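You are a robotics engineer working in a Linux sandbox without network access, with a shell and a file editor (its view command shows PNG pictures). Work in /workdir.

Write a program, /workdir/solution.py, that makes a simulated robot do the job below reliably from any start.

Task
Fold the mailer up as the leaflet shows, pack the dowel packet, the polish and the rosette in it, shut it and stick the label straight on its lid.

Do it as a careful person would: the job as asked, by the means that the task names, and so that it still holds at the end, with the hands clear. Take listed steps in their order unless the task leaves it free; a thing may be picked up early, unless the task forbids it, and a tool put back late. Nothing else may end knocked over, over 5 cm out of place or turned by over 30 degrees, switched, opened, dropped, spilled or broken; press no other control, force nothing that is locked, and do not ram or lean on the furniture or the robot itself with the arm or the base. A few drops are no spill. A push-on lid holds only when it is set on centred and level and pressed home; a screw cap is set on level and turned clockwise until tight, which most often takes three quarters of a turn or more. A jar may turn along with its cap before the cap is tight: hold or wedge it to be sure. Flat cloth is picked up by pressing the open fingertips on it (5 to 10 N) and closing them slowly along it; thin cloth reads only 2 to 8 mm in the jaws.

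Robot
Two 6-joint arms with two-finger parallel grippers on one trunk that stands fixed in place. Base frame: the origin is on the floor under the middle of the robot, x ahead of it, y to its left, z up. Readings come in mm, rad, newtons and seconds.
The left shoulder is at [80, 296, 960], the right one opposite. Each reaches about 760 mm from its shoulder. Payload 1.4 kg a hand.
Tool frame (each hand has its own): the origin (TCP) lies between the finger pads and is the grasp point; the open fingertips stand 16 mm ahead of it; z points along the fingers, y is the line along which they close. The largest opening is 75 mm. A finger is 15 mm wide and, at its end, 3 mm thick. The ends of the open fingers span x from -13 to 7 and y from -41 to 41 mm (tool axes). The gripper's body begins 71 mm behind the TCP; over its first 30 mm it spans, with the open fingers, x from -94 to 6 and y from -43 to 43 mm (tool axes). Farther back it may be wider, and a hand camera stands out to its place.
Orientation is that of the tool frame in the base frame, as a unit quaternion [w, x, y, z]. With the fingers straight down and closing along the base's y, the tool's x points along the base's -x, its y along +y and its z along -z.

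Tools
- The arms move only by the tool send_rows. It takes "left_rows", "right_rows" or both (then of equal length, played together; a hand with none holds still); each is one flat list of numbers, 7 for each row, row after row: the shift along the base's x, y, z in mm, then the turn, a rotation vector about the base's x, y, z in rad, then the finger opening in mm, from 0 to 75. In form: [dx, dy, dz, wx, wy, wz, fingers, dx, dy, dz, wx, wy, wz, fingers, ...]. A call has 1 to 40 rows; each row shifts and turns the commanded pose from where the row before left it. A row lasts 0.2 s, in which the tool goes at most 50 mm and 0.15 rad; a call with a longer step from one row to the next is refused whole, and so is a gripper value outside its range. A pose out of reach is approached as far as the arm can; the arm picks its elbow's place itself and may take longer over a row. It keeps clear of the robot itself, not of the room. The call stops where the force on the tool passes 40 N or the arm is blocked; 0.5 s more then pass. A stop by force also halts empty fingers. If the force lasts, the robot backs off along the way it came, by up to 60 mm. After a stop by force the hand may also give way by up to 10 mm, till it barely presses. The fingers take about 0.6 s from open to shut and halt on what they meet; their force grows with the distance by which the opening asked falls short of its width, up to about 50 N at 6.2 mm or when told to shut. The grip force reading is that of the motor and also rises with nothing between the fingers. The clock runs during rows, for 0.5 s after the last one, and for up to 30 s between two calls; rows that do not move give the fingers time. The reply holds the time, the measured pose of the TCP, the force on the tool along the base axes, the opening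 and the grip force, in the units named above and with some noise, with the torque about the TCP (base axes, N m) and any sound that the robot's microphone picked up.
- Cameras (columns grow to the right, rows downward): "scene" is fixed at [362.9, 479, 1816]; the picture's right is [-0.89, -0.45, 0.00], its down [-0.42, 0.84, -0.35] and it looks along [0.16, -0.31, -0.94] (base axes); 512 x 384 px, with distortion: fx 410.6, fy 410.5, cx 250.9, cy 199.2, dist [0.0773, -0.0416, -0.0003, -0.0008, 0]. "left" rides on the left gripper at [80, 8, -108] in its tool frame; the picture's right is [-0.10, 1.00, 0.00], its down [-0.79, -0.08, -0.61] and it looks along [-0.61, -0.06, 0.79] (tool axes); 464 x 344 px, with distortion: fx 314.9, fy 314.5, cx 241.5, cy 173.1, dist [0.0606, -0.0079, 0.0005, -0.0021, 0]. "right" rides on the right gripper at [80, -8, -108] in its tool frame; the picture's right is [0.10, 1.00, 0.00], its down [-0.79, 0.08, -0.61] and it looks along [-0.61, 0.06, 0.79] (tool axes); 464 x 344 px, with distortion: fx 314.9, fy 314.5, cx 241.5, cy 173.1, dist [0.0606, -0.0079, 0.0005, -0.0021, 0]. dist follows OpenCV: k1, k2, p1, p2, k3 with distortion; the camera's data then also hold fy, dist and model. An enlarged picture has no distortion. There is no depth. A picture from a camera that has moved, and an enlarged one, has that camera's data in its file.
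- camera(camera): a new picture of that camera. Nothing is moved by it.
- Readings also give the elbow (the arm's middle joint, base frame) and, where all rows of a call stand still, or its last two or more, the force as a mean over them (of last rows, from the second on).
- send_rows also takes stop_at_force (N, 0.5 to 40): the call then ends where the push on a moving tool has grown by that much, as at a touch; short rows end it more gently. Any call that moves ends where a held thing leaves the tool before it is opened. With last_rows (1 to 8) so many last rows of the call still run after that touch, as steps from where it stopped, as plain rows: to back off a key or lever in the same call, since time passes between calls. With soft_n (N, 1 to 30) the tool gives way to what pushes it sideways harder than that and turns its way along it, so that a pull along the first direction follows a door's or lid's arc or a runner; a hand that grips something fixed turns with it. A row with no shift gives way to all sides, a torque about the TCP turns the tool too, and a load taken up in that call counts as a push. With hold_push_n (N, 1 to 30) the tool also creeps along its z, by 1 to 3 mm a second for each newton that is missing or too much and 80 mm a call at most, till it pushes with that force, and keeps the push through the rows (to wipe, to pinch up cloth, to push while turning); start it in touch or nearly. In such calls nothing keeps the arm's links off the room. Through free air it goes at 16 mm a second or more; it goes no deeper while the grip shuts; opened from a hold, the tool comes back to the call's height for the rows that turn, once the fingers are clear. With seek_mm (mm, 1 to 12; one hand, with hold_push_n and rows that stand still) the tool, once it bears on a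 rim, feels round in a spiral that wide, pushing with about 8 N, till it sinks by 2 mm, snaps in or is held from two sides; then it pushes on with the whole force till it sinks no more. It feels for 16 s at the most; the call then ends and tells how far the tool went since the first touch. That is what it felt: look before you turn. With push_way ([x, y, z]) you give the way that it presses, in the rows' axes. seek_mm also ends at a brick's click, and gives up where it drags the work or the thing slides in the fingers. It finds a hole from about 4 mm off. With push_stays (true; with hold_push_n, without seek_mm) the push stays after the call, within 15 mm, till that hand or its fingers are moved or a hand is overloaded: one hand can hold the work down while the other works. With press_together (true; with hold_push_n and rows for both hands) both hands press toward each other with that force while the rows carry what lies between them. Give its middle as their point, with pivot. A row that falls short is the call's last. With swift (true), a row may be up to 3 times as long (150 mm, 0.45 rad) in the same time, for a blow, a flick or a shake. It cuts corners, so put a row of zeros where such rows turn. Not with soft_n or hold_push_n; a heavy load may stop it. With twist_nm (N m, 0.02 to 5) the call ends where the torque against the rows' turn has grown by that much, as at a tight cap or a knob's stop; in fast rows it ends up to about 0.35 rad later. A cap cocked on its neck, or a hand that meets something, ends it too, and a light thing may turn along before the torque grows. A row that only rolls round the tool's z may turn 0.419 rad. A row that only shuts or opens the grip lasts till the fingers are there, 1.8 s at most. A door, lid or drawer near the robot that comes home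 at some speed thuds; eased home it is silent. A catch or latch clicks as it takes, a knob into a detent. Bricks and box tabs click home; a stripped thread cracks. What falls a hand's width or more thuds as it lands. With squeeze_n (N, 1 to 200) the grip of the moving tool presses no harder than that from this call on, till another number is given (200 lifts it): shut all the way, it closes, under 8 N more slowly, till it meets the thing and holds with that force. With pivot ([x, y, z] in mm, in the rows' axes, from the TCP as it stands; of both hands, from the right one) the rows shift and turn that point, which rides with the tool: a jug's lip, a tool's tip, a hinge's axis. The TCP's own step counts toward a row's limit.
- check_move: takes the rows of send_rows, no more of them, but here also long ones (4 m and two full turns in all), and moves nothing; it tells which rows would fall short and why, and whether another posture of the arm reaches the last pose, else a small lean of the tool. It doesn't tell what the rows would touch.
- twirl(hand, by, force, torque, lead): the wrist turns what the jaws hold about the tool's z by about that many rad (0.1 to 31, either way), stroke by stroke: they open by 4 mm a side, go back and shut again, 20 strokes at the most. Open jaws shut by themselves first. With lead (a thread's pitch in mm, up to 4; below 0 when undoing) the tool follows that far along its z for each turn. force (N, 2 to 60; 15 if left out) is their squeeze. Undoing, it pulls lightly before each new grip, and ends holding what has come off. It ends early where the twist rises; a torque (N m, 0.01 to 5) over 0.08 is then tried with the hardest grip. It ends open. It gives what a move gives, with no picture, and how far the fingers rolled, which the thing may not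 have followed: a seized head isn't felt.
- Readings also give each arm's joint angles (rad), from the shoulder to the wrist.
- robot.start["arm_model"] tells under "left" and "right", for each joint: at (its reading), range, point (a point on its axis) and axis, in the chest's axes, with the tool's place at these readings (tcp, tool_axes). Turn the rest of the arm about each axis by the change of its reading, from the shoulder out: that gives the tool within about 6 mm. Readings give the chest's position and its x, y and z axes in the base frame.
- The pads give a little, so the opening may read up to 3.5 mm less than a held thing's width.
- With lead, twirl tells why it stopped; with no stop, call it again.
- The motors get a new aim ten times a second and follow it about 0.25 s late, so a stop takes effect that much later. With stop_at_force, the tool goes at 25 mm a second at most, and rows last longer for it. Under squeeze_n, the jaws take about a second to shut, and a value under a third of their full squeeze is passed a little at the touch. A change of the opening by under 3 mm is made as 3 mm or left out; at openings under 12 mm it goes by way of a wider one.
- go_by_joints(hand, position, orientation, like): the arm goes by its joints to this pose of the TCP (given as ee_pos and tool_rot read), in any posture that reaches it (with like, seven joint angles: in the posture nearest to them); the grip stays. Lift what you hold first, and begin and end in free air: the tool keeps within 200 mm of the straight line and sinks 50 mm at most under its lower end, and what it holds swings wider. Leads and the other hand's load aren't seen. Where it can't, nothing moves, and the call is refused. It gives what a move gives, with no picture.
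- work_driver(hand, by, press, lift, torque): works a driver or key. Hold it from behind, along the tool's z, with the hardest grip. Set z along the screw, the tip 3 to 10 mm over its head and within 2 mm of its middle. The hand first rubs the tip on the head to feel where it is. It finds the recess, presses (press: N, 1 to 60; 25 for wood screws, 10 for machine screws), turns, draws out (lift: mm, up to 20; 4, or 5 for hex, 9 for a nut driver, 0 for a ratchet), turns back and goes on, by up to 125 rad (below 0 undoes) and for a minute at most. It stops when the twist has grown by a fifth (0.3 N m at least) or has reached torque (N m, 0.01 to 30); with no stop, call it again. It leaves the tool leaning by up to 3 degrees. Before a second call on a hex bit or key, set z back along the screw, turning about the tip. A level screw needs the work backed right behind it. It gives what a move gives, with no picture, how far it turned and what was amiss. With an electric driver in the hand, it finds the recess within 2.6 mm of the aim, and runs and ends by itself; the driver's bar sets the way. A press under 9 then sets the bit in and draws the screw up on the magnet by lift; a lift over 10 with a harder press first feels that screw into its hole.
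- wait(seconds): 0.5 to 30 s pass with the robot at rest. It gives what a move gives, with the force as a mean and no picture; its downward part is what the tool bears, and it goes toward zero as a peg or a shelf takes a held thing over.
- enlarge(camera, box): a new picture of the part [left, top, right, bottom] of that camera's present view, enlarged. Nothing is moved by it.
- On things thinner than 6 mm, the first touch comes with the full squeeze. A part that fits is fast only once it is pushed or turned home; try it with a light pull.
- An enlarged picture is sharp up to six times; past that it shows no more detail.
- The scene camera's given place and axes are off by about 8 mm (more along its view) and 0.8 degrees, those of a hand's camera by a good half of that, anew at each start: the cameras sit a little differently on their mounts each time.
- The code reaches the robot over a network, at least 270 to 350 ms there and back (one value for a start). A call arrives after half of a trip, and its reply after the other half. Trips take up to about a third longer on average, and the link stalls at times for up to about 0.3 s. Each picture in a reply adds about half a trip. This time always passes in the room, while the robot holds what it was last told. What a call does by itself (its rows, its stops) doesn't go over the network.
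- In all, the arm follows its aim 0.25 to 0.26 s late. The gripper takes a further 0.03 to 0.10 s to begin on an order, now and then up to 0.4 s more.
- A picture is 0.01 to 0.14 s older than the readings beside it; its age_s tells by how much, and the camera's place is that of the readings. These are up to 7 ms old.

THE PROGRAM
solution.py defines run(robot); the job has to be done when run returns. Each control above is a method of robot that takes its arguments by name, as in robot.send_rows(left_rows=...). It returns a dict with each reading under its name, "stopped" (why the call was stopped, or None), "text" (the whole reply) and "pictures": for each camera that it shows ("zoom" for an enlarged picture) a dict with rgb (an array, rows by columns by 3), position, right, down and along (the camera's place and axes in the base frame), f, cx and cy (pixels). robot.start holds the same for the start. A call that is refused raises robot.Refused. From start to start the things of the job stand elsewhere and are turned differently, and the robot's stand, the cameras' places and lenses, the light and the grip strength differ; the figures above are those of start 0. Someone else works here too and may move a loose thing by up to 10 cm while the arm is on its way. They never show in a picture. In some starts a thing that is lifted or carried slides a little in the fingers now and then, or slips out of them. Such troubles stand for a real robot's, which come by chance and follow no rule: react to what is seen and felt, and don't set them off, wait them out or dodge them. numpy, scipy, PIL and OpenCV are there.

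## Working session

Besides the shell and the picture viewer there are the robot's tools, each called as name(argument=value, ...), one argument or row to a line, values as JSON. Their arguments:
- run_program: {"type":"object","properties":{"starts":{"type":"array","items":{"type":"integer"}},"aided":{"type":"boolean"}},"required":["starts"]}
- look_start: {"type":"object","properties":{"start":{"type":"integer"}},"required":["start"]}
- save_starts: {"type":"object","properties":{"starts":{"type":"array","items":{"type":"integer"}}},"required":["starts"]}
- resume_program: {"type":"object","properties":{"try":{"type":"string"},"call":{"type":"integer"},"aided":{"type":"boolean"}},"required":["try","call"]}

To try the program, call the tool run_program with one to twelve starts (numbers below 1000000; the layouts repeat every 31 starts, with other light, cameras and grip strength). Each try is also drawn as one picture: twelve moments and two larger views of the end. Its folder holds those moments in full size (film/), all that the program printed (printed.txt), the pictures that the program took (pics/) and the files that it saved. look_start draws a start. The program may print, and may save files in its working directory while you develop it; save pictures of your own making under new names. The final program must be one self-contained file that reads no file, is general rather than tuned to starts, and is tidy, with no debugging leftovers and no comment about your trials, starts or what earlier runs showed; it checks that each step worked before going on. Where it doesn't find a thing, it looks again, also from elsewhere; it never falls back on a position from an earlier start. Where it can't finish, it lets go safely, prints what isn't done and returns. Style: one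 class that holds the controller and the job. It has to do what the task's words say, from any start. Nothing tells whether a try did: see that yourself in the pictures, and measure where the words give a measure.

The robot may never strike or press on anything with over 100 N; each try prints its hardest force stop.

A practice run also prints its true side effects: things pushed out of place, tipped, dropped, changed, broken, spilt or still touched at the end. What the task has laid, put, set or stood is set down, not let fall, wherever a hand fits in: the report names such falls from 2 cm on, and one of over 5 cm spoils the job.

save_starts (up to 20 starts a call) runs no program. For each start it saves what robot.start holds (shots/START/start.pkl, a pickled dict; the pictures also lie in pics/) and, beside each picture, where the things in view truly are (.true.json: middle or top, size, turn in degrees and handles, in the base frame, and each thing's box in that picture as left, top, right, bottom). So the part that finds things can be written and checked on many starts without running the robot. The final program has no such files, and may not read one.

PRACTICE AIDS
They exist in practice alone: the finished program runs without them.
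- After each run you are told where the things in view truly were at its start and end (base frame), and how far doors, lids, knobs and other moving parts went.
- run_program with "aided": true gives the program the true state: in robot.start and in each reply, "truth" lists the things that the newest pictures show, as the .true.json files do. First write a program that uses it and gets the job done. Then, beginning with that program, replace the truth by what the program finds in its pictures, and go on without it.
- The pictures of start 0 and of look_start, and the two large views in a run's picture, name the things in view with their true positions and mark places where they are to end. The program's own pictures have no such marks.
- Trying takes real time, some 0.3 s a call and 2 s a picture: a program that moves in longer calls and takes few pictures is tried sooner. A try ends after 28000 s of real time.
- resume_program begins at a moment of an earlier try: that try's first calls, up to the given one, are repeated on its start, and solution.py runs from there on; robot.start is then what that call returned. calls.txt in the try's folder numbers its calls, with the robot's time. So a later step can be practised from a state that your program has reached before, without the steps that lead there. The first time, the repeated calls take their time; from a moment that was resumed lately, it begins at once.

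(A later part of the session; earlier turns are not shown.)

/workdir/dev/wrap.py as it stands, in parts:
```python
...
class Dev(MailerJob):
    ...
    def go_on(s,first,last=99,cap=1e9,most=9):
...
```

```bash
cd /workdir/dev; cat src/70_do.py
```

```text
    # ---------------------------------------------------------------- working on the card

    def at(self, tip, R=None, opening=None, force=None, **_):
        """A stop for a move, from its values in the box's frame."""
        M, origin = box_frame(self.place)
        pushes = force is not None and force.any()
        return origin + M @ tip, None if R is None else M @ R, opening, M @ force if pushes else None

    def tip(self, hand):
        M, origin = box_frame(self.place)
        return (self.pose(hand)[0] - origin) @ M

    def touch_down(self, hand, tip, force=5.0):
        """Lower the fingers till they bear on what lies at about this place; tells how much higher they are."""
        self.move(hand, self.at(tip + 8 * Z), step=12, exact=3)
        self.move(hand, self.at(tip + 3 * Z), exact=1.2)
        self.move(hand, self.at(tip, force=-0.6 * force * Z), self.at(tip, force=-force * Z))
        self.st(hand, "touch")
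        return (self.tip(hand)[2] - tip[2]) * Z

    def take_hold(self, hand, hold, force):
        """Press the mailer down with a force or, with none, clamp it or prop it."""
        tip = hold["tip"]
        if force:
            for most in (force, 0.75 * force, 0.6 * force):
                self.move(hand, self.at(tip + 5 * Z), step=12, exact=2.5)
                if self.move(hand, *(self.at(tip, force=-share * most * Z) for share in (0, 0.3, 0.6, 1)), step=6):
                    return
            raise Failure(f"the {hand} hand cannot hold the mailer down")
        if hold["opening"] == CLAMP:
            if self.move(hand, self.at(tip), step=12, exact=1.5):
                self.move(hand, (None, None, 0), rest=2)
            if not 0.8 < self.width(hand) < 15:
                raise Failure(f"the {hand} hand missed its hold")
            self.clamped = hand, self.pose(hand), self.place
        else:
            self.move(hand, self.at(tip + 10 * Y), step=12, exact=1.5)
            self.move(hand, self.at(tip), step=3, rest=2)

    def keep_up(self):
        """A hand that clamps the mailer gives way to a push on it, and the mailer with it."""
        if self.clamped:
            hand, (rest, rest_axes), place = self.clamped
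            held, axes = self.pose(hand)
            spin = np.degrees(log(axes @ rest_axes.T)[2])
            self.place = (held + turn(Z, spin) @ (place - rest)) * [1, 1, 0] + (place[2] + spin) * Z

    def let_go(self, hand, hold):
        self.keep_up()
        self.clamped = None
        if hold[0]["opening"] == CLAMP:
            self.move(hand, (None, None, CLAMP), rest=1)
        self.move(hand, self.at(hold[0]["tip"] + 4 * Z), self.at(**hold[1]), step=12)

    def follow(self, hand, way, extra=None):
        """Go along a way stop by stop, adding to an extra push where the fingers lag; tells how many stops were reached."""
        extra = 0 * Z if extra is None else extra
        for i, s in enumerate(way):
            for again in (True, False):
                free = self.move(hand, self.at(**{**s, "force": s["force"] + extra}), step=12)
                self.keep_up()
                self.st(hand, f"{[round(a) for a in s['folds'].values()]} plan {s['force'].round(1)} extra {extra.round(1)}" + (f" held {(self.place - self.clamped[2]).round()}" if self.clamped else ""))
                self.watch()
                lag = s["tip"] - self.tip(hand)
                if np.linalg.norm(lag) > (26 if free and again else 17 if free or again else 7):
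                    return i
                J = box_frame(self.place)[0].T @ self.true_pose(hand, self.aim[hand])[2][:3]
                extra[:] = limited(extra + 0.7 * np.linalg.solve(J / STIFFNESS @ J.T + 0.3 * np.eye(3), lag), 3)
                if np.linalg.norm(lag) < (3 if s is way[-1] or not free else 12):
                    break
        return len(way)

    def swing(self, hand, way):
        self.move(hand, self.at(**way[1]), step=12, exact=1.5)
        reached = self.follow(hand, way[2:])
        self.peek()
        self.retrace(hand, way[:reached + 3])

    def sweep(self, hand, way):
        """Push a stiff flap round, the harder the less it yields."""
        place, extra = self.place, 0 * Z
        self.move(hand, self.at(**way[1]), step=12, exact=1.5)
        self.move(hand, self.at(way[2]["tip"]))
        for i, s in enumerate(way[3:], 3):
            push = unit(s["force"])
            spin = cross(unit(way[i - 1]["force"]), push)
            extra, outward = exp(spin) @ extra, unit(cross(push, spin))
            for _ in range(4):
                self.move(hand, self.at(**{**s, "force": s["force"] + extra}), step=12)
                self.keep_up()
                lag = cross(unit(spin), cross(s["tip"] - self.tip(hand), unit(spin)))
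                self.st(hand, f"{[round(a) for a in s['folds'].values()]} plan {s['force'].round(1)} extra {extra.round(1)} lag {lag @ push:.1f}/{np.linalg.norm(lag):.1f} held {(self.place - place).round()}")
                self.watch()
                extra = limited(extra + 0.12 * lag - outward * max((extra + 0.12 * lag) @ outward - 0.8, 0), 4)
                if lag @ push < 3:
                    break
            if lag @ push < -13:
                return self.move(hand, self.at(self.tip(hand) - 60 * s["R"][:, 2]), step=10)
            if lag @ push > 10:
                break
        self.peek()
        self.place = place
        self.retrace(hand, way[:i + 1])

    def retrace(self, hand, way):
        """Go back along a way, so that the card springs back gently."""
        self.move(hand, *(self.at(**{**s, "force": None}) for s in way[-2::-1]), step=25)

    def crease(self, hand, way):
        self.move(hand, self.at(**way[1]), step=12, exact=1.5)
        reached = self.follow(hand, way[2:-2])
        if reached < len(way) - 7:
            return self.retrace(hand, way[:reached + 3])
        self.move(hand, *(self.at(**s) for s in way[-2:]), step=10)
        self.peek()

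    def roll(self, hand, way):
        """The jaws rise as they close on the double wall, so that its tab clears the base."""
        self.move(hand, self.at(**way[1]), step=12, exact=1.5)
        inward, clicks = np.sign(way[6]["force"]) * X, self.clicks
        reached = self.follow(hand, way[2:6] + shifted(way[6:7], 6 * inward))
        way = shifted(way, np.clip((self.tip(hand) - way[6]["tip"]) @ inward - 1, -2, 5) * inward)
        reached += self.follow(hand, way[7:-4]) if reached == 5 else 0
        if reached >= len(way) - 7:
            self.move(hand, *(self.at(**s) for s in way[-4:-1]), step=2.5, rest=1, squeeze_n=25)
            if self.latch(hand, way[-2]["tip"] - 5 * Z, clicks):
                self.latched.add("left" if inward[0] > 0 else "right")
        tip, R = self.pose(hand)
        self.move(hand, (tip, None, min(self.width(hand) * 1.6, 74)), (tip - 58 * R[:, 2],), step=8)

    def latch(self, hand, spot, clicks):
        """Pinch a double wall, rub it down with a light grip and ease off, till its tab clicks; tells whether it has."""
        for squeeze in (30, 40, 200, 200, 200):
            self.move(hand, (None, None, 0), rest=4, squeeze_n=squeeze)
            self.keep_up()
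            self.st(hand, "pinched")
            self.peek()
            tip, width = self.tip(hand), self.width(hand)
            if width > 27:
                break
            for press in (4, 8, 12) if width < 13 else ():
                self.move(hand, self.at(tip, force=-press * Z), rest=2, step=3, squeeze_n=8)
                self.st(hand, "rubbed down")
                if self.tip(hand)[2] < tip[2] - 5:
                    break
            self.move(hand, self.at(self.tip(hand)), (None, None, width + 6), step=1.5, rest=2)
            self.st(hand, "eased")
            if self.clicks > clicks:
                return width < 20
            self.move(hand, self.at(spot, None, width + 9), step=3)
        return False

    def scoop(self, hand, way):
        """If the pad slips off the edge, it ends too far in, and it tries again."""
        inward = unit(way[2]["force"])
        for _ in range(3):
            level = self.touch_down(hand, way[1]["tip"])
            self.move(hand, self.at(way[2]["tip"] + level, force=1.3 * way[2]["force"] - 3 * Z), step=3, rest=2)
            self.st(hand, "loaded")
            self.move(hand, *(self.at(**s) for s in shifted(way[2:], level)), step=5, rest=2)
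            self.st(hand, "up")
            self.peek()
            slipped = (self.tip(hand) - way[-1]["tip"]) @ inward > 13
            self.move(hand, self.at(way[-1]["tip"]), self.at(way[-1]["tip"] - 25 * inward), step=8)
            if not slipped:
                return
            self.move(hand, self.at(way[0]["tip"] - 15 * inward))

    def squeeze_in(self, hand, way):
        """Take the tuck past the front wall, keeping up with the mailer as it yields; tells how far it has, or None."""
        extra, shift, i = 0 * Z, 0 * Z, 3
        for look in range(10 * (self.follow(hand, way[:4], extra) == 4)):
            shift, tuck = self.wedged(hand, shift, way[i]["folds"])
            lag = way[i]["tip"] + shift - self.tip(hand)
            shift, i = shift - lag * X, i + (np.linalg.norm(lag[1:]) < 4 + look / 3)
            if tuck > 75 and i == len(way):
                return shift
            if tuck <= 75 or not self.follow(hand, shifted([way[i]], shift), extra):
                break
        return None

    def enter(self, hand, way):
        """One finger keeps the lid down while the other lets go of the tuck; if that stays inside, the lid is pressed home."""
        self.move(hand, self.at(**way[1]), step=12, exact=1.5)
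        shift = self.squeeze_in(hand, way[2:9])
        if shift is not None and self.follow(hand, shifted(way[9:11], shift)) and self.wedged(hand, shift, way[10]["folds"])[1] > 86:
            self.follow(hand, shifted(way[11:], shift))
            self.move(hand, self.at(way[-1]["tip"] + shift, force=-6 * Z), rest=3)
            self.peek()
        self.move(hand, self.at(self.tip(hand), None, 70), self.at(self.tip(hand) + vec(0, -8, 25)), step=6)
        self.move(hand, self.at(**{**way[0], "opening": 70}))

    def fetch(self, name, grip):
        """Take a thing off the table with the right hand, unless it has been moved; tells whether it is held."""
        middle = self.things[name]["middle"]
        tip, R = grip_pose(middle * [1, 1, 0] + TABLE * Z, *grip)
        self.go("right", tip + 70 * Z, R, 75)
        self.move("right", (tip + 38 * Z,), exact=2)
        pic = self.look("right")
        seen = self.find_things(pic).get(name)
        aside = np.linalg.norm(cross(unit(seen["middle"] - pic["at"]), middle - pic["at"])) if seen else np.inf
        self.note("before", name, aside, seen and ((seen["middle"] - middle).round(1), seen["match"]))
        if aside < 10 or self.tries[f"pack the {name}"] % 3 == 2 and not 16 < aside < np.inf:
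            self.move("right", (tip + 20 * Z,), (tip,), step=8, exact=2)
            self.st("right", "round it")
            if self.pose("right")[0][2] - tip[2] < 6:
                self.move("right", (None, None, 0), rest=3, squeeze_n=11)
                self.st("right", "gripped")
            if not self.holding(name):
                self.move("right", (None, None, 75), rest=1)
        self.move("right", (tip + 70 * Z,), step=10)
        return self.holding(name)

    def put_back(self, thing, grip):
        tip, R = grip_pose(thing["middle"] * [1, 1, 0] + TABLE * Z, *grip)
        self.go("right", tip + 70 * Z, R, load=28)
        self.move("right", (tip,), step=8, exact=2)
        self.move("right", (None, None, 75), rest=2)
        self.move("right", (tip + 70 * Z,))

    def holding(self, name):
        return any(size and -6 < self.width("right") - size < 5 for size in THINGS[name][:2])

    def set_down(self, name, plan):
        """Carry a thing into the tray and let go of it, unless it has slipped from the fingers."""
        way, (x, y, *_, yaw) = plan["way"], plan["settings"][1:]
        self.go("right", *self.at(**way[0])[:2], load=28)
        self.refine("right")
        self.move("right", self.at(way[1]["tip"]), exact=1.5)
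        if not self.holding(name):
            return
        self.move("right", *(self.at(s["tip"]) for s in way[2:]), step=8, exact=2)
        self.st("right", "down")
        self.peek()
        self.packed[name] = block((x, y), THINGS[name], yaw) + (CARD - TABLE) * Z
        self.move("right", (None, None, self.width("right") + 9), rest=3)
        self.move("right", *(self.at(s["tip"]) for s in way[-2::-1]), step=8)

    def peel(self, hand, grip):
        """Take the label by its free end and peel it off the feeder; tells whether it is off."""
        tips, R = self.peel_way(*grip)
        self.go(hand, tips[0], R, 34)
        self.move(hand, (tips[1],), exact=2)
        self.move(hand, (tips[2],), step=8, exact=1.5)
        self.move(hand, (tips[3], None, 0), step=2.2, rest=3)
        self.st(hand, "pinched")
        self.move(hand, *((tip,) for tip in tips[4:]), step=5)
        self.st(hand, "peeled")
        left = self.find_label(self.zoom(self.label[0], 330))
        return self.width(hand) > 0.15 or left is None or np.linalg.norm(left[0] - self.label[0]) > 10

    def lay(self, plan):
        """See how the label sits in the fingers and lay it on; the other hand keeps it down while the sticky finger leaves it."""
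        hand, hold, (_, side, grip) = plan["hand"], plan["hold"], plan["settings"]
        self.note("plan", hand, plan["settings"], plan["score"], hold[0]["tip"], hold[0]["R"][:, 2], hold[0]["R"][:, 1], hold[0]["opening"], plan["press"])
        self.go(hand, *self.at(**plan["way"][0])[:2], load=70)
        self.refine(hand)
        self.move(hand, self.at(**plan["way"][1]), exact=1.5)
        way = self.lay_way(side, grip, *self.held_label(hand, side))
        for s in way[1:6]:
            self.move(hand, self.at(**s), step=5, exact=None if s is way[5] else 1.5)
        self.carried = {}
        self.peek()
        try:
            self.go(OTHER[hand], *self.at(**hold[1])[:3])
            self.take_hold(OTHER[hand], hold[0], plan["press"])
            self.st(OTHER[hand], "hold")
            self.peek()
        finally:
            self.move(hand, self.at(**way[6]), step=3, rest=2)
            self.st(hand, "opened")
            self.move(hand, self.at(**way[7]), step=4)
            self.st(hand, "back")
            self.peek()
            self.move(hand, self.at(**way[8]))
        self.let_go(OTHER[hand], hold)

    def dab(self, hand, way):
        for s in way[1:-1]:
            self.move(hand, self.at(s["tip"] + 8 * Z), exact=3)
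            self.move(hand, *(self.at(s["tip"], force=-force * Z) for force in (0, 3, 5)), step=4, rest=3)
            self.st(hand, "dab")
            self.move(hand, self.at(s["tip"] + 12 * Z), step=6)
        self.move(hand, self.at(**way[-1]))

    def carry_out(self, plan, action):
        """One hand holds the card, if need be, while the other works."""
        hand, hold = plan["hand"], plan.get("hold")
        self.note("plan", hand, plan["settings"], plan["score"], *((hold[0]["tip"], hold[0]["R"][:, 2], hold[0]["R"][:, 1], hold[0]["opening"], plan["press"]) if hold else ()))
        self.park(*SIDES)
        if hold:
            self.go(OTHER[hand], *self.at(**hold[1])[:3])
            self.refine(OTHER[hand])
        try:
            if hold:
                self.take_hold(OTHER[hand], hold[0], plan["press"])
                self.st(OTHER[hand], "hold")
            self.go(hand, *self.at(**plan["way"][0])[:3])
            self.refine(hand)
            action(hand, plan["way"])
            self.park(hand)
        finally:
            if hold:
                self.let_go(OTHER[hand], hold)

    def find_slot(self, hand, tip):
        """Draw a finger over the base till it drops into a slot; the blank half follows it. Tells whether it has dropped."""
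        out = np.sign(tip[0]) * X
        start = tip - 9 * out + (0, 2, -2, 4, -4)[self.tries["slot"] % 5] * Y + CARD * Z
        start += self.touch_down(hand, start, 3)
        hop = (4.5 - 1.5 * (self.tries["slot"] % 3)) * out - 0.7 * limited(self.tip(hand) - start, 4)
        self.tries["slot"] += 1
        self.move(hand, self.at(start + 4 * Z), self.at(start + hop + 3 * Z), step=4, exact=1.2)
        for ahead in (0, 7, 14, 22, 31, 40):
            there = start + hop + ahead * out
            self.move(hand, self.at(there, force=(ahead > 0) * 0.5 * out - 1.8 * Z), self.at(there, force=-3 * Z), step=2, rest=1)
            self.st(hand, "rubbed")
            self.spy(hand)
            if start[2] - self.tip(hand)[2] > 1.7:
                self.tries["slot"] = 0
                return True
        return False

    def slide(self, hand, grip, path):
        """Take the mailer by a handle and slide it through a row of places."""
        tip, R, push = grip["tip"], grip["R"], grip["force"]
        clamped, behind = not push.any(), -14 * push * [1, 1, 0]
        self.park(OTHER[hand])
        self.go(hand, *self.at(tip + behind - 45 * R[:, 2], R, grip["opening"])[:3])
        self.refine(hand)
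        if push[2]:
            held, found = self.find_slot(hand, tip), self.tip(hand)
            self.place = self.place + (self.at(found)[0] - self.at(tip)[0]) * [1, 1, 0] * (1 if held else 0.5)
            tip = vec(*tip[:2], found[2])
        else:
            held = self.move(hand, self.at(tip + behind), step=12, exact=1.2)
        if held and clamped:
            self.move(hand, (None, None, 0), rest=2)
        path = uniform_filter1d(np.r_[[self.place], path[1:], path[-1:]], 3, axis=0, mode="nearest")
        for first in range(1, len(path), 4):
            if not held or self.width(hand) < 0.8 or push[2] and self.tip(hand)[2] > tip[2] + 2.2:
                break
            stops = []
            for place in path[first:first + 4]:
                before, middle, spin = self.at(tip)[0], self.at(BALANCE)[0], wrap(place[2] - self.place[2])
                self.place = place
                there, axes = self.at(tip, R)[:2]
                # A finger has play in a slot, so it turns ahead of the blank.
                ahead = turn(Z, 5 * np.tanh((cross(middle - there, self.at(BALANCE)[0] - middle)[2] + 270 * spin) / 500))
                stops.append((there, ahead @ axes, None, limited(there - before, 0.7) - 1.8 * Z) if push[2] else (there, axes))
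            self.move(hand, *stops, step=10)
            self.st(hand, "slid")
        if held:
            self.place = self.place + (self.pose(hand)[0] - self.at(tip)[0]) * [1, 1, 0]
        tip = self.tip(hand)
        self.move(hand, self.at(tip + behind, None, grip["opening"]), rest=1)
        self.move(hand, self.at(tip + behind - 35 * R[:, 2]))
```

```bash
sleep 300; cat /tmp/d6.txt /tmp/d20.txt
```

```text
6  @1[554, 149, 1]  ltl:l 7  tutb:l 12  rtbw:l 6  rtfw:r 1  titlfe:r -1 @1[389, 194, -96]  titlbe:l 8  titrbe:r 11  titrfe:r 13  stbwu:r 13  stfwu:l 11  ltlow:l 8  ctlow:l 9 @1[464, 164, -104]  ltrow:r 11  ctrow:r 11  rtlow:l 9  rtrow:r 8 <futt> @1[449, 104, -104] <ptdp> <ptp> <ptr>20  @1[482, 123, -190]  ltl:r 14  tutb:r 13  rtbw:r 3  rtfw:l 2 @1[362, 153, -258]  titlbe:r 8  titlfe:r 12  titrbe:l 12  titrfe:l 14  stbwu:r 13  stfwu:l 7  ltlow:r 13  ltrow:l 11  ctrow:l 4
```

```bash
cd /workdir/dev; pkill -f dry.py; cat /tmp/d6.txt; echo; cat /tmp/d20.txt; rm -f dead/*; cat > ../solution.py <<'E'
import os
os.environ['OMP_NUM_THREADS']=os.environ['OPENBLAS_NUM_THREADS']='1'
import sys
sys.path.insert(0,'/workdir/dev')
from wrap import *
def run(robot):
    b=Dev(robot);b.quorum=lambda t:7 if t<900 else 9 if t<1800 else 11 if t<2700 else 99
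    b.go_on(0,cap=4300,most=5)
E
rm -rf src_100; cp -r src src_100
```

```text
6  @1[554, 149, 1]  ltl:l 7  tutb:l 12  rtbw:l 6  rtfw:r 1  titlfe:r -1 @1[389, 194, -96]  titlbe:l 8  titrbe:r 11  titrfe:r 13  stbwu:r 13  stfwu:l 11  ltlow:l 8  ctlow:l 9 @1[464, 164, -104]  ltrow:r 11  ctrow:r 11  rtlow:l 9  rtrow:r 8 <futt> @1[449, 104, -104] <ptdp> <ptp> <ptr>  ftt:l 12  ftlw:l 11  ftrw:r 13  ptti:l 8 <stm>
20  @1[482, 123, -190]  ltl:r 14  tutb:r 13  rtbw:r 3  rtfw:l 2 @1[362, 153, -258]  titlbe:r 8  titlfe:r 12  titrbe:l 12  titrfe:l 14  stbwu:r 13  stfwu:l 7  ltlow:r 13  ltrow:l 11  ctrow:l 4
```

run_program(
  starts=[36,37,51,53,54,59,61,65,66,69,71,74],
  aided=true,
)

```text
start 36: the program ran to its end; ended at 935 s after 295 calls; force stops 0; side effects: none; picture: runs/100_start36/film.png
truly, at the start (base frame, mm): mailer middle [376.0, 270.0, 741.0], turned 148.0 degrees; dowel packet middle [448.0, -356.0, 750.0], turned -155.0 degrees; mailer inside top [374.0, 267.0, 743.0], turned 148.0 degrees; polish middle [374.0, -182.0, 749.0], turned -64.0 degrees; rosette middle [472.0, -220.0, 749.0], turned -156.0 degrees; label middle [546.0, -169.0, 815.0], turned -84.0 degrees; mailer lid middle [295.0, 139.0, 741.0], turned to -0.0 degrees (shut 90.0, open 0.0); mailer tuck flap middle [257.0, 77.0, 741.0], turned to -0.0 degrees (shut 90.0, open 0.0); mailer left lid wing middle [380.0, 85.0, 741.0], turned to 0.0 degrees (shut 90.0, open 0.0); mailer back wall middle [335.0, 204.0, 741.0], turned to -0.0 degrees (shut 90.0, open 0.0); mailer left back ear middle [431.0, 146.0, 741.0], turned to 0.0 degrees (shut 90.0, open 0.0); mailer right lid wing middle [208.0, 191.0, 741.0], turned to 0.0 degrees (shut 90.0, open 0.0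); mailer right back ear middle [240.0, 264.0, 741.0], turned to 0.0 degrees (shut 90.0, open 0.0); mailer left outer wall middle [478.0, 207.0, 741.0], turned to -0.0 degrees (shut 90.0, open 0.0); mailer left wall top middle [504.0, 191.0, 741.0], turned to -0.0 degrees (shut 90.0, open 0.0); mailer right outer wall middle [274.0, 333.0, 741.0], turned to -0.0 degrees (shut 90.0, open 0.0)
truly, at the end (base frame, mm): dowel packet middle [448.0, -356.0, 750.0], turned -155.0 degrees; polish middle [374.0, -182.0, 749.0], turned -64.0 degrees; rosette middle [472.0, -220.0, 749.0], turned -156.0 degrees; label middle [546.0, -169.0, 815.0], turned -84.0 degrees
truly, parts that move: mailer lid turns from 90 (shut) to 0 (open) degrees: -0 at the start, -0 to 139.7 on the way, 85.2 at the end; mailer tuck flap turns from 90 (shut) to 0 (open) degrees: -0 at the start, -10.2 to 4.6 on the way, -1.1 at the end; mailer left lid wing turns from 90 (shut) to 0 (open) degrees: 0 at the start, -4.4 to 0 on the way, -1.4 at the end; mailer back wall turns from 90 (shut) to 0 (open) degrees: -0 at the start, -0.4 to 59.9 on the way, 25.8 at the end; mailer left back ear turns from 90 (shut) to 0 (open) degrees: 0 at the start, 0 to 0 on the way, 0 at the end; mailer right lid wing turns from 90 (shut) to 0 (open) degrees: 0 at the start, -4.5 to 0 on the way, -1.4 at the end; mailer right back ear turns from 90 (shut) to 0 (open) degrees: 0 at the start, 0 to 0 on the way, 0 at the end; mailer left outer wall turns from 90 (shut) to 0 (open) degrees: -0 at the start, -0.7 to 0.5 on the way, 0 at the end

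start 37: the program ran to its end; ended at 970 s after 301 calls; force stops 0; side effects: sp mailer left side is still touched; picture: runs/100_start37/film.png
truly, at the start (base frame, mm): mailer middle [479.0, 314.0, 741.0], turned -74.0 degrees; dowel packet middle [600.0, -232.0, 750.0], turned 17.0 degrees; mailer inside top [483.0, 315.0, 743.0], turned -74.0 degrees; polish middle [555.0, -124.0, 749.0], turned -49.0 degrees; rosette middle [458.0, -257.0, 749.0], turned -39.0 degrees; label middle [646.0, -66.0, 815.0], turned -76.0 degrees; mailer right front ear middle [438.0, 185.0, 741.0], turned to -0.0 degrees (shut 90.0, open 0.0); mailer front wall middle [405.0, 292.0, 741.0], turned to 0.0 degrees (shut 90.0, open 0.0); mailer right outer wall middle [513.0, 199.0, 741.0], turned to -0.0 degrees (shut 90.0, open 0.0); mailer right wall top middle [522.0, 170.0, 741.0], turned to -0.0 degrees (shut 90.0, open 0.0); mailer right inner wall middle [530.0, 143.0, 741.0], turned to 0.0 degrees (shut 90.0, open 0.0); mailer left front ear middle [374.0, 400.0, 741.0], turned to -0.0 degrees (shut 90.0, open 0.0); mailer right back ear middle [585.0, 228.0, 741.0], turned to 0.0 degrees (shut 90.0, open 0.0); mailer back wall middle [554.0, 336.0, 741.0], turned to -0.0 degrees (shut 90.0, open 0.0); mailer left outer wall middle [445.0, 429.0, 741.0], turned to -0.0 degrees (shut 90.0, open 0.0); mailer left wall top middle [437.0, 458.0, 741.0], turned to -0.0 degrees (shut 90.0, open 0.0)
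truly, at the end (base frame, mm): mailer middle [501.0, 112.0, 742.0], turned 11.0 degrees; dowel packet middle [600.0, -232.0, 750.0], turned 17.0 degrees; mailer inside top [500.0, 116.0, 743.0], turned 11.0 degrees; polish middle [555.0, -124.0, 749.0], turned -49.0 degrees; rosette middle [458.0, -257.0, 749.0], turned -39.0 degrees; label middle [646.0, -66.0, 815.0], turned -76.0 degrees; mailer left wall top middle [354.0, 83.0, 741.0], turned to 0.5 degrees (shut 90.0, open 0.0); mailer left outer wall middle [383.0, 89.0, 741.0], turned to -0.1 degrees (shut 90.0, open 0.0); mailer left inner wall middle [326.0, 77.0, 742.0], turned to -0.0 degrees (shut 90.0, open 0.0); mailer left front ear middle [406.0, 16.0, 749.0], turned to 0.0 degrees (shut 90.0, open 0.0); mailer left back ear middle [377.0, 163.0, 753.0], turned to 0.1 degrees (shut 90.0, open 0.0); mailer left lid wing middle [387.0, 171.0, 813.0], turned to -1.3 degrees (shut 90.0, open 0.0); mailer front wall middle [516.0, 37.0, 749.0], turned to 17.1 degrees (shut 90.0, open 0.0); mailer back wall middle [487.0, 186.0, 754.0], turned to 26.9 degrees (shut 90.0, open 0.0); mailer lid middle [486.0, 190.0, 812.0], turned to 85.4 degrees (shut 90.0, open 0.0); mailer tuck flap middle [491.0, 163.0, 879.0], turned to -1.2 degrees (shut 90.0, open 0.0)
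truly, parts that move: mailer right front ear turns from 90 (shut) to 0 (open) degrees: -0 at the start, -0 to -0 on the way, 0 at the end; mailer front wall turns from 90 (shut) to 0 (open) degrees: 0 at the start, 0 to 45.7 on the way, 17.1 at the end; mailer right outer wall turns from 90 (shut) to 0 (open) degrees: -0 at the start, -0 to 0.2 on the way, 0.2 at the end; mailer right wall top turns from 90 (shut) to 0 (open) degrees: -0 at the start, -0 to -0 on the way, -0 at the end; mailer right inner wall turns from 90 (shut) to 0 (open) degrees: 0 at the start, 0 to 0 on the way, 0 at the end; mailer left front ear turns from 90 (shut) to 0 (open) degrees: -0 at the start, -0 to 0.1 on the way, 0 at the end; mailer right back ear turns from 90 (shut) to 0 (open) degrees: 0 at the start, 0 to 0 on the way, 0 at the end; mailer back wall turns from 90 (shut) to 0 (open) degrees: -0 at the start, -0.1 to 61.1 on the way, 26.9 at the end

start 51: the program ran to its end; ended at 944 s after 281 calls; force stops 0; side effects: sp mailer lid is still touched; sp mailer right inner is still touched; picture: runs/100_start51/film.png
truly, at the start (base frame, mm): mailer middle [453.0, 93.0, 741.0], turned -108.0 degrees; dowel packet middle [427.0, -198.0, 750.0], turned 113.0 degrees; mailer inside top [456.0, 92.0, 743.0], turned -108.0 degrees; polish middle [323.0, -365.0, 749.0], turned -75.0 degrees; rosette middle [418.0, -281.0, 749.0], turned 3.0 degrees; label middle [587.0, -159.0, 815.0], turned -59.0 degrees; mailer right front ear middle [346.0, 10.0, 741.0], turned to -0.0 degrees (shut 90.0, open 0.0); mailer front wall middle [378.0, 117.0, 741.0], turned to 0.0 degrees (shut 90.0, open 0.0); mailer right outer wall middle [416.0, -21.0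, 741.0], turned to -0.0 degrees (shut 90.0, open 0.0); mailer right wall top middle [407.0, -49.0, 741.0], turned to -0.0 degrees (shut 90.0, open 0.0); mailer right inner wall middle [398.0, -77.0, 741.0], turned to 0.0 degrees (shut 90.0, open 0.0); mailer left front ear middle [413.0, 224.0, 741.0], turned to -0.0 degrees (shut 90.0, open 0.0); mailer right back ear middle [492.0, -37.0, 741.0], turned to 0.0 degrees (shut 90.0, open 0.0); mailer back wall middle [527.0, 70.0, 741.0], turned to -0.0 degrees (shut 90.0, open 0.0); mailer left outer wall middle [489.0, 208.0, 741.0], turned to -0.0 degrees (shut 90.0, open 0.0); label feeder middle [624.0, -137.0, 777.0], turned -59.0 degrees
truly, at the end (base frame, mm): mailer middle [474.0, 139.0, 742.0], turned 170.0 degrees; dowel packet middle [427.0, -198.0, 750.0], turned 113.0 degrees; mailer inside top [473.0, 135.0, 743.0], turned 170.0 degrees; rosette middle [418.0, -281.0, 749.0], turned 3.0 degrees; label middle [587.0, -159.0, 815.0], turned -59.0 degrees; mailer right inner wall middle [298.0, 170.0, 741.0], turned to 0.1 degrees (shut 90.0, open 0.0); mailer lid middle [467.0, 100.0, 783.0], turned to 130.2 degrees (shut 90.0, open 0.0); mailer right wall top middle [326.0, 165.0, 741.0], turned to -0.1 degrees (shut 90.0, open 0.0); mailer tuck flap middle [479.0, 171.0, 791.0], turned to -1.1 degrees (shut 90.0, open 0.0); mailer right outer wall middle [356.0, 160.0, 741.0], turned to -0.0 degrees (shut 90.0, open 0.0); mailer back wall middle [462.0, 69.0, 760.0], turned to 44.1 degrees (shut 90.0, open 0.0); mailer right lid wing middle [368.0, 118.0, 784.0], turned to -1.3 degrees (shut 90.0, open 0.0); mailer right front ear middle [376.0, 233.0, 749.0], turned to 0.0 degrees (shut 90.0,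 open 0.0); mailer front wall middle [487.0, 214.0, 749.0], turned to 17.4 degrees (shut 90.0, open 0.0); mailer right back ear middle [351.0, 90.0, 759.0], turned to 0.0 degrees (shut 90.0, open 0.0); mailer left lid wing middle [567.0, 83.0, 784.0], turned to -1.3 degrees (shut 90.0, open 0.0)
truly, parts that move: mailer right front ear turns from 90 (shut) to 0 (open) degrees: -0 at the start, -0 to -0 on the way, 0 at the end; mailer front wall turns from 90 (shut) to 0 (open) degrees: 0 at the start, 0 to 45.9 on the way, 17.4 at the end; mailer right outer wall turns from 90 (shut) to 0 (open) degrees: -0 at the start, -2 to -0 on the way, -0 at the end; mailer right wall top turns from 90 (shut) to 0 (open) degrees: -0 at the start, -0.2 to 0.6 on the way, -0.1 at the end; mailer right inner wall turns from 90 (shut) to 0 (open) degrees: 0 at the start, 0 to 1.3 on the way, 0.1 at the end; mailer left front ear turns from 90 (shut) to 0 (open) degrees: -0 at the start, -0 to 0.1 on the way, 0.1 at the end; mailer right back ear turns from 90 (shut) to 0 (open) degrees: 0 at the start, 0 to 0 on the way, 0 at the end; mailer back wall turns from 90 (shut) to 0 (open) degrees: -0 at the start, -0.1 to 61.3 on the way, 44.1 at the end

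start 53: the program ran to its end; ended at 879 s after 271 calls; force stops 0; side effects: none; picture: runs/100_start53/film.png
truly, at the start (base frame, mm): mailer middle [505.0, 170.0, 741.0], turned 159.0 degrees; dowel packet middle [417.0, -260.0, 750.0], turned 87.0 degrees; mailer inside top [503.0, 166.0, 743.0], turned 159.0 degrees; polish middle [374.0, -143.0, 749.0], turned 79.0 degrees; rosette middle [642.0, -25.0, 749.0], turned 0.0 degrees; label middle [562.0, -177.0, 815.0], turned -99.0 degrees; mailer right back ear middle [372.0, 139.0, 741.0], turned to 0.0 degrees (shut 90.0, open 0.0); mailer right lid wing middle [354.0, 62.0, 741.0], turned to 0.0 degrees (shut 90.0, open 0.0); mailer right inner wall middle [338.0, 235.0, 741.0], turned to 0.0 degrees (shut 90.0, open 0.0); mailer right wall top middle [365.0, 224.0, 741.0], turned to -0.0 degrees (shut 90.0, open 0.0); mailer right outer wall middle [393.0, 213.0, 741.0], turned to -0.0 degrees (shut 90.0, open 0.0); mailer tuck flap middle [423.0, -42.0, 741.0], turned to -0.0 degrees (shut 90.0, open 0.0); mailer back wall middle [477.0, 97.0, 741.0], turned to -0.0 degrees (shut 90.0, open 0.0); mailer lid middle [449.0, 26.0, 741.0], turned to -0.0 degrees (shut 90.0, open 0.0); mailer right front ear middle [428.0, 282.0, 741.0], turned to -0.0 degrees (shut 90.0, open 0.0); mailer front wall middle [533.0, 243.0, 741.0], turned to 0.0 degrees (shut 90.0, open 0.0)
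truly, at the end (base frame, mm): mailer middle [506.0, 171.0, 742.0], turned 158.0 degrees; dowel packet middle [417.0, -260.0, 750.0], turned 87.0 degrees; polish middle [374.0, -143.0, 749.0], turned 79.0 degrees; rosette middle [642.0, -25.0, 749.0], turned 0.0 degrees; label middle [562.0, -177.0, 815.0], turned -99.0 degrees; mailer right lid wing middle [381.0, 130.0, 812.0], turned to -1.4 degrees (shut 90.0, open 0.0); mailer tuck flap middle [484.0, 116.0, 879.0], turned to 1.4 degrees (shut 90.0, open 0.0); mailer lid middle [475.0, 93.0, 811.0], turned to 84.6 degrees (shut 90.0, open 0.0); mailer right back ear middle [374.0, 143.0, 752.0], turned to 0.0 degrees (shut 90.0, open 0.0); mailer back wall middle [478.0, 101.0, 753.0], turned to 24.5 degrees (shut 90.0, open 0.0); mailer right outer wall middle [394.0, 215.0, 742.0], turned to 0.0 degrees (shut 90.0, open 0.0); mailer right wall top middle [366.0, 226.0, 742.0], turned to -0.2 degrees (shut 90.0, open 0.0); mailer right inner wall middle [339.0, 237.0, 741.0], turned to 0.2 degrees (shut 90.0, open 0.0); mailer left lid wing middle [569.0, 56.0, 811.0], turned to -1.4 degrees (shut 90.0, open 0.0); mailer right front ear middle [429.0, 282.0, 750.0], turned to 0.0 degrees (shut 90.0, open 0.0); mailer left back ear middle [583.0, 61.0, 752.0], turned to 0.0 degrees (shut 90.0, open 0.0)
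truly, parts that move: mailer right back ear turns from 90 (shut) to 0 (open) degrees: 0 at the start, 0 to 0 on the way, 0 at the end; mailer right lid wing turns from 90 (shut) to 0 (open) degrees: 0 at the start, -4.1 to 0 on the way, -1.4 at the end; mailer right inner wall turns from 90 (shut) to 0 (open) degrees: 0 at the start, 0 to 0.4 on the way, 0.2 at the end; mailer right wall top turns from 90 (shut) to 0 (open) degrees: -0 at the start, -0.3 to -0 on the way, -0.2 at the end; mailer right outer wall turns from 90 (shut) to 0 (open) degrees: -0 at the start, -0.3 to 0.2 on the way, 0 at the end; mailer tuck flap turns from 90 (shut) to 0 (open) degrees: -0 at the start, -0.3 to 4.7 on the way, 1.4 at the end; mailer back wall turns from 90 (shut) to 0 (open) degrees: -0 at the start, -0.1 to 56.5 on the way, 24.5 at the end; mailer lid turns from 90 (shut) to 0 (open) degrees: -0 at the start, -0 to 139.5 on the way, 84.6 at the end

start 54: the program ran to its end; ended at 996 s after 312 calls; force stops 0; side effects: none; picture: runs/100_start54/film.png
truly, at the start (base frame, mm): mailer middle [414.0, 219.0, 741.0], turned -105.0 degrees; dowel packet middle [478.0, -183.0, 750.0], turned -29.0 degrees; mailer inside top [418.0, 218.0, 743.0], turned -105.0 degrees; polish middle [430.0, -56.0, 749.0], turned 54.0 degrees; rosette middle [337.0, -178.0, 749.0], turned 22.0 degrees; label middle [542.0, -36.0, 815.0], turned -106.0 degrees; mailer right front ear middle [311.0, 130.0, 741.0], turned to -0.0 degrees (shut 90.0, open 0.0); mailer right outer wall middle [383.0, 103.0, 741.0], turned to -0.0 degrees (shut 90.0, open 0.0); mailer front wall middle [339.0, 239.0, 741.0], turned to 0.0 degrees (shut 90.0, open 0.0); mailer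 right wall top middle [375.0, 74.0, 741.0], turned to -0.0 degrees (shut 90.0, open 0.0); mailer right inner wall middle [367.0, 46.0, 741.0], turned to 0.0 degrees (shut 90.0, open 0.0); mailer right back ear middle [459.0, 91.0, 741.0], turned to 0.0 degrees (shut 90.0, open 0.0); mailer back wall middle [489.0, 199.0, 741.0], turned to -0.0 degrees (shut 90.0, open 0.0); mailer left front ear middle [369.0, 347.0, 741.0], turned to -0.0 degrees (shut 90.0, open 0.0); mailer left outer wall middle [445.0, 335.0, 741.0], turned to -0.0 degrees (shut 90.0, open 0.0); mailer right lid wing middle [537.0, 81.0, 741.0], turned to 0.0 degrees (shut 90.0, open 0.0)
truly, at the end (base frame, mm): mailer middle [463.0, 244.0, 742.0], turned 21.0 degrees; dowel packet middle [478.0, -183.0, 750.0], turned -29.0 degrees; mailer inside top [462.0, 248.0, 743.0], turned 21.0 degrees; polish middle [430.0, -56.0, 749.0], turned 54.0 degrees; rosette middle [337.0, -178.0, 749.0], turned 22.0 degrees; label middle [542.0, -36.0, 815.0], turned -106.0 degrees; mailer left lid wing middle [340.0, 282.0, 813.0], turned to -1.3 degrees (shut 90.0, open 0.0); hinge packet middle [455.0, 635.0, 749.0], turned -98.0 degrees; mailer tuck flap middle [444.0, 293.0, 879.0], turned to -1.2 degrees (shut 90.0, open 0.0); mailer lid middle [434.0, 318.0, 812.0], turned to 85.1 degrees (shut 90.0, open 0.0); mailer left back ear middle [332.0, 272.0, 753.0], turned to 0.0 degrees (shut 90.0, open 0.0); glide packet middle [500.0, 540.0, 750.0], turned -86.0 degrees; mailer back wall middle [436.0, 314.0, 754.0], turned to 27.4 degrees (shut 90.0, open 0.0); mailer right lid wing middle [528.0, 355.0, 813.0], turned to -1.3 degrees (shut 90.0, open 0.0); mailer left wall top middle [324.0, 190.0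, 742.0], turned to -0.2 degrees (shut 90.0, open 0.0); mailer left inner wall middle [297.0, 179.0, 741.0], turned to 0.2 degrees (shut 90.0, open 0.0)
truly, parts that move: mailer right front ear turns from 90 (shut) to 0 (open) degrees: -0 at the start, -0 to 0.1 on the way, 0.1 at the end; mailer right outer wall turns from 90 (shut) to 0 (open) degrees: -0 at the start, -0 to 0.5 on the way, 0.3 at the end; mailer front wall turns from 90 (shut) to 0 (open) degrees: 0 at the start, 0 to 57.9 on the way, 21.6 at the end; mailer right wall top turns from 90 (shut) to 0 (open) degrees: -0 at the start, -0 to -0 on the way, -0 at the end; mailer right inner wall turns from 90 (shut) to 0 (open) degrees: 0 at the start, 0 to 0 on the way, -0 at the end; mailer right back ear turns from 90 (shut) to 0 (open) degrees: 0 at the start, 0 to 0 on the way, 0 at the end; mailer back wall turns from 90 (shut) to 0 (open) degrees: -0 at the start, -0 to 61.1 on the way, 27.4 at the end; mailer left front ear turns from 90 (shut) to 0 (open) degrees: -0 at the start, -0 to 0.1 on the way, 0.1 at the end

start 59: the program ran to its end; ended at 1016 s after 311 calls; force stops 0; side effects: none; picture: runs/100_start59/film.png
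truly, at the start (base frame, mm): mailer middle [395.0, 268.0, 741.0], turned -82.0 degrees; dowel packet middle [395.0, -216.0, 750.0], turned -124.0 degrees; mailer inside top [399.0, 268.0, 743.0], turned -82.0 degrees; polish middle [432.0, -56.0, 749.0], turned -132.0 degrees; rosette middle [511.0, 61.0, 749.0], turned -125.0 degrees; label middle [633.0, 67.0, 815.0], turned -63.0 degrees; mailer front wall middle [318.0, 257.0, 741.0], turned to 0.0 degrees (shut 90.0, open 0.0); mailer left front ear middle [304.0, 369.0, 741.0], turned to -0.0 degrees (shut 90.0, open 0.0); mailer right front ear middle [334.0, 146.0, 741.0], turned to -0.0 degrees (shut 90.0, open 0.0); mailer right inner wall middle [419.0, 91.0, 741.0], turned to 0.0 degrees (shut 90.0, open 0.0); mailer left outer wall middle [378.0, 387.0, 741.0], turned to -0.0 degrees (shut 90.0, open 0.0); mailer right outer wall middle [411.0, 149.0, 741.0], turned to -0.0 degrees (shut 90.0, open 0.0); mailer right wall top middle [415.0, 119.0, 741.0], turned to -0.0 degrees (shut 90.0, open 0.0); mailer back wall middle [472.0, 278.0, 741.0], turned to -0.0 degrees (shut 90.0, open 0.0); mailer left wall top middle [374.0, 416.0, 741.0], turned to -0.0 degrees (shut 90.0, open 0.0); mailer left inner wall middle [371.0, 445.0, 741.0], turned to 0.0 degrees (shut 90.0, open 0.0)
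truly, at the end (base frame, mm): mailer middle [473.0, 214.0, 742.0], turned 30.0 degrees; dowel packet middle [395.0, -216.0, 750.0], turned -124.0 degrees; mailer inside top [471.0, 217.0, 743.0], turned 30.0 degrees; polish middle [432.0, -56.0, 749.0], turned -132.0 degrees; rosette middle [511.0, 61.0, 749.0], turned -125.0 degrees; label middle [633.0, 67.0, 815.0], turned -63.0 degrees; mailer left lid wing middle [346.0, 231.0, 813.0], turned to -1.3 degrees (shut 90.0, open 0.0); mailer lid middle [434.0, 282.0, 812.0], turned to 85.8 degrees (shut 90.0, open 0.0); mailer tuck flap middle [448.0, 257.0, 879.0], turned to -1.2 degrees (shut 90.0, open 0.0); hinge packet middle [505.0, 685.0, 749.0], turned -98.0 degrees; mailer left back ear middle [339.0, 221.0, 753.0], turned to -0.0 degrees (shut 90.0, open 0.0); mailer back wall middle [436.0, 279.0, 754.0], turned to 27.5 degrees (shut 90.0, open 0.0); glide packet middle [550.0, 590.0, 750.0], turned -86.0 degrees; mailer right lid wing middle [521.0, 333.0, 813.0], turned to -1.3 degrees (shut 90.0, open 0.0)
truly, parts that move: mailer front wall turns from 90 (shut) to 0 (open) degrees: 0 at the start, 0 to 58 on the way, 23.2 at the end; mailer left front ear turns from 90 (shut) to 0 (open) degrees: -0 at the start, -0 to 0.9 on the way, 0.9 at the end; mailer right front ear turns from 90 (shut) to 0 (open) degrees: -0 at the start, -0 to -0 on the way, 0 at the end; mailer right inner wall turns from 90 (shut) to 0 (open) degrees: 0 at the start, 0 to 0 on the way, -0 at the end; mailer left outer wall turns from 90 (shut) to 0 (open) degrees: -0 at the start, -0 to 2.9 on the way, 0 at the end; mailer right outer wall turns from 90 (shut) to 0 (open) degrees: -0 at the start, -0 to 0.6 on the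 way, 0.1 at the end; mailer right wall top turns from 90 (shut) to 0 (open) degrees: -0 at the start, -0 to -0 on the way, -0 at the end; mailer back wall turns from 90 (shut) to 0 (open) degrees: -0 at the start, -0 to 61 on the way, 27.5 at the end

start 61: the program ran to its end; ended at 1048 s after 281 calls; force stops 0; side effects: none; picture: runs/100_start61/film.png
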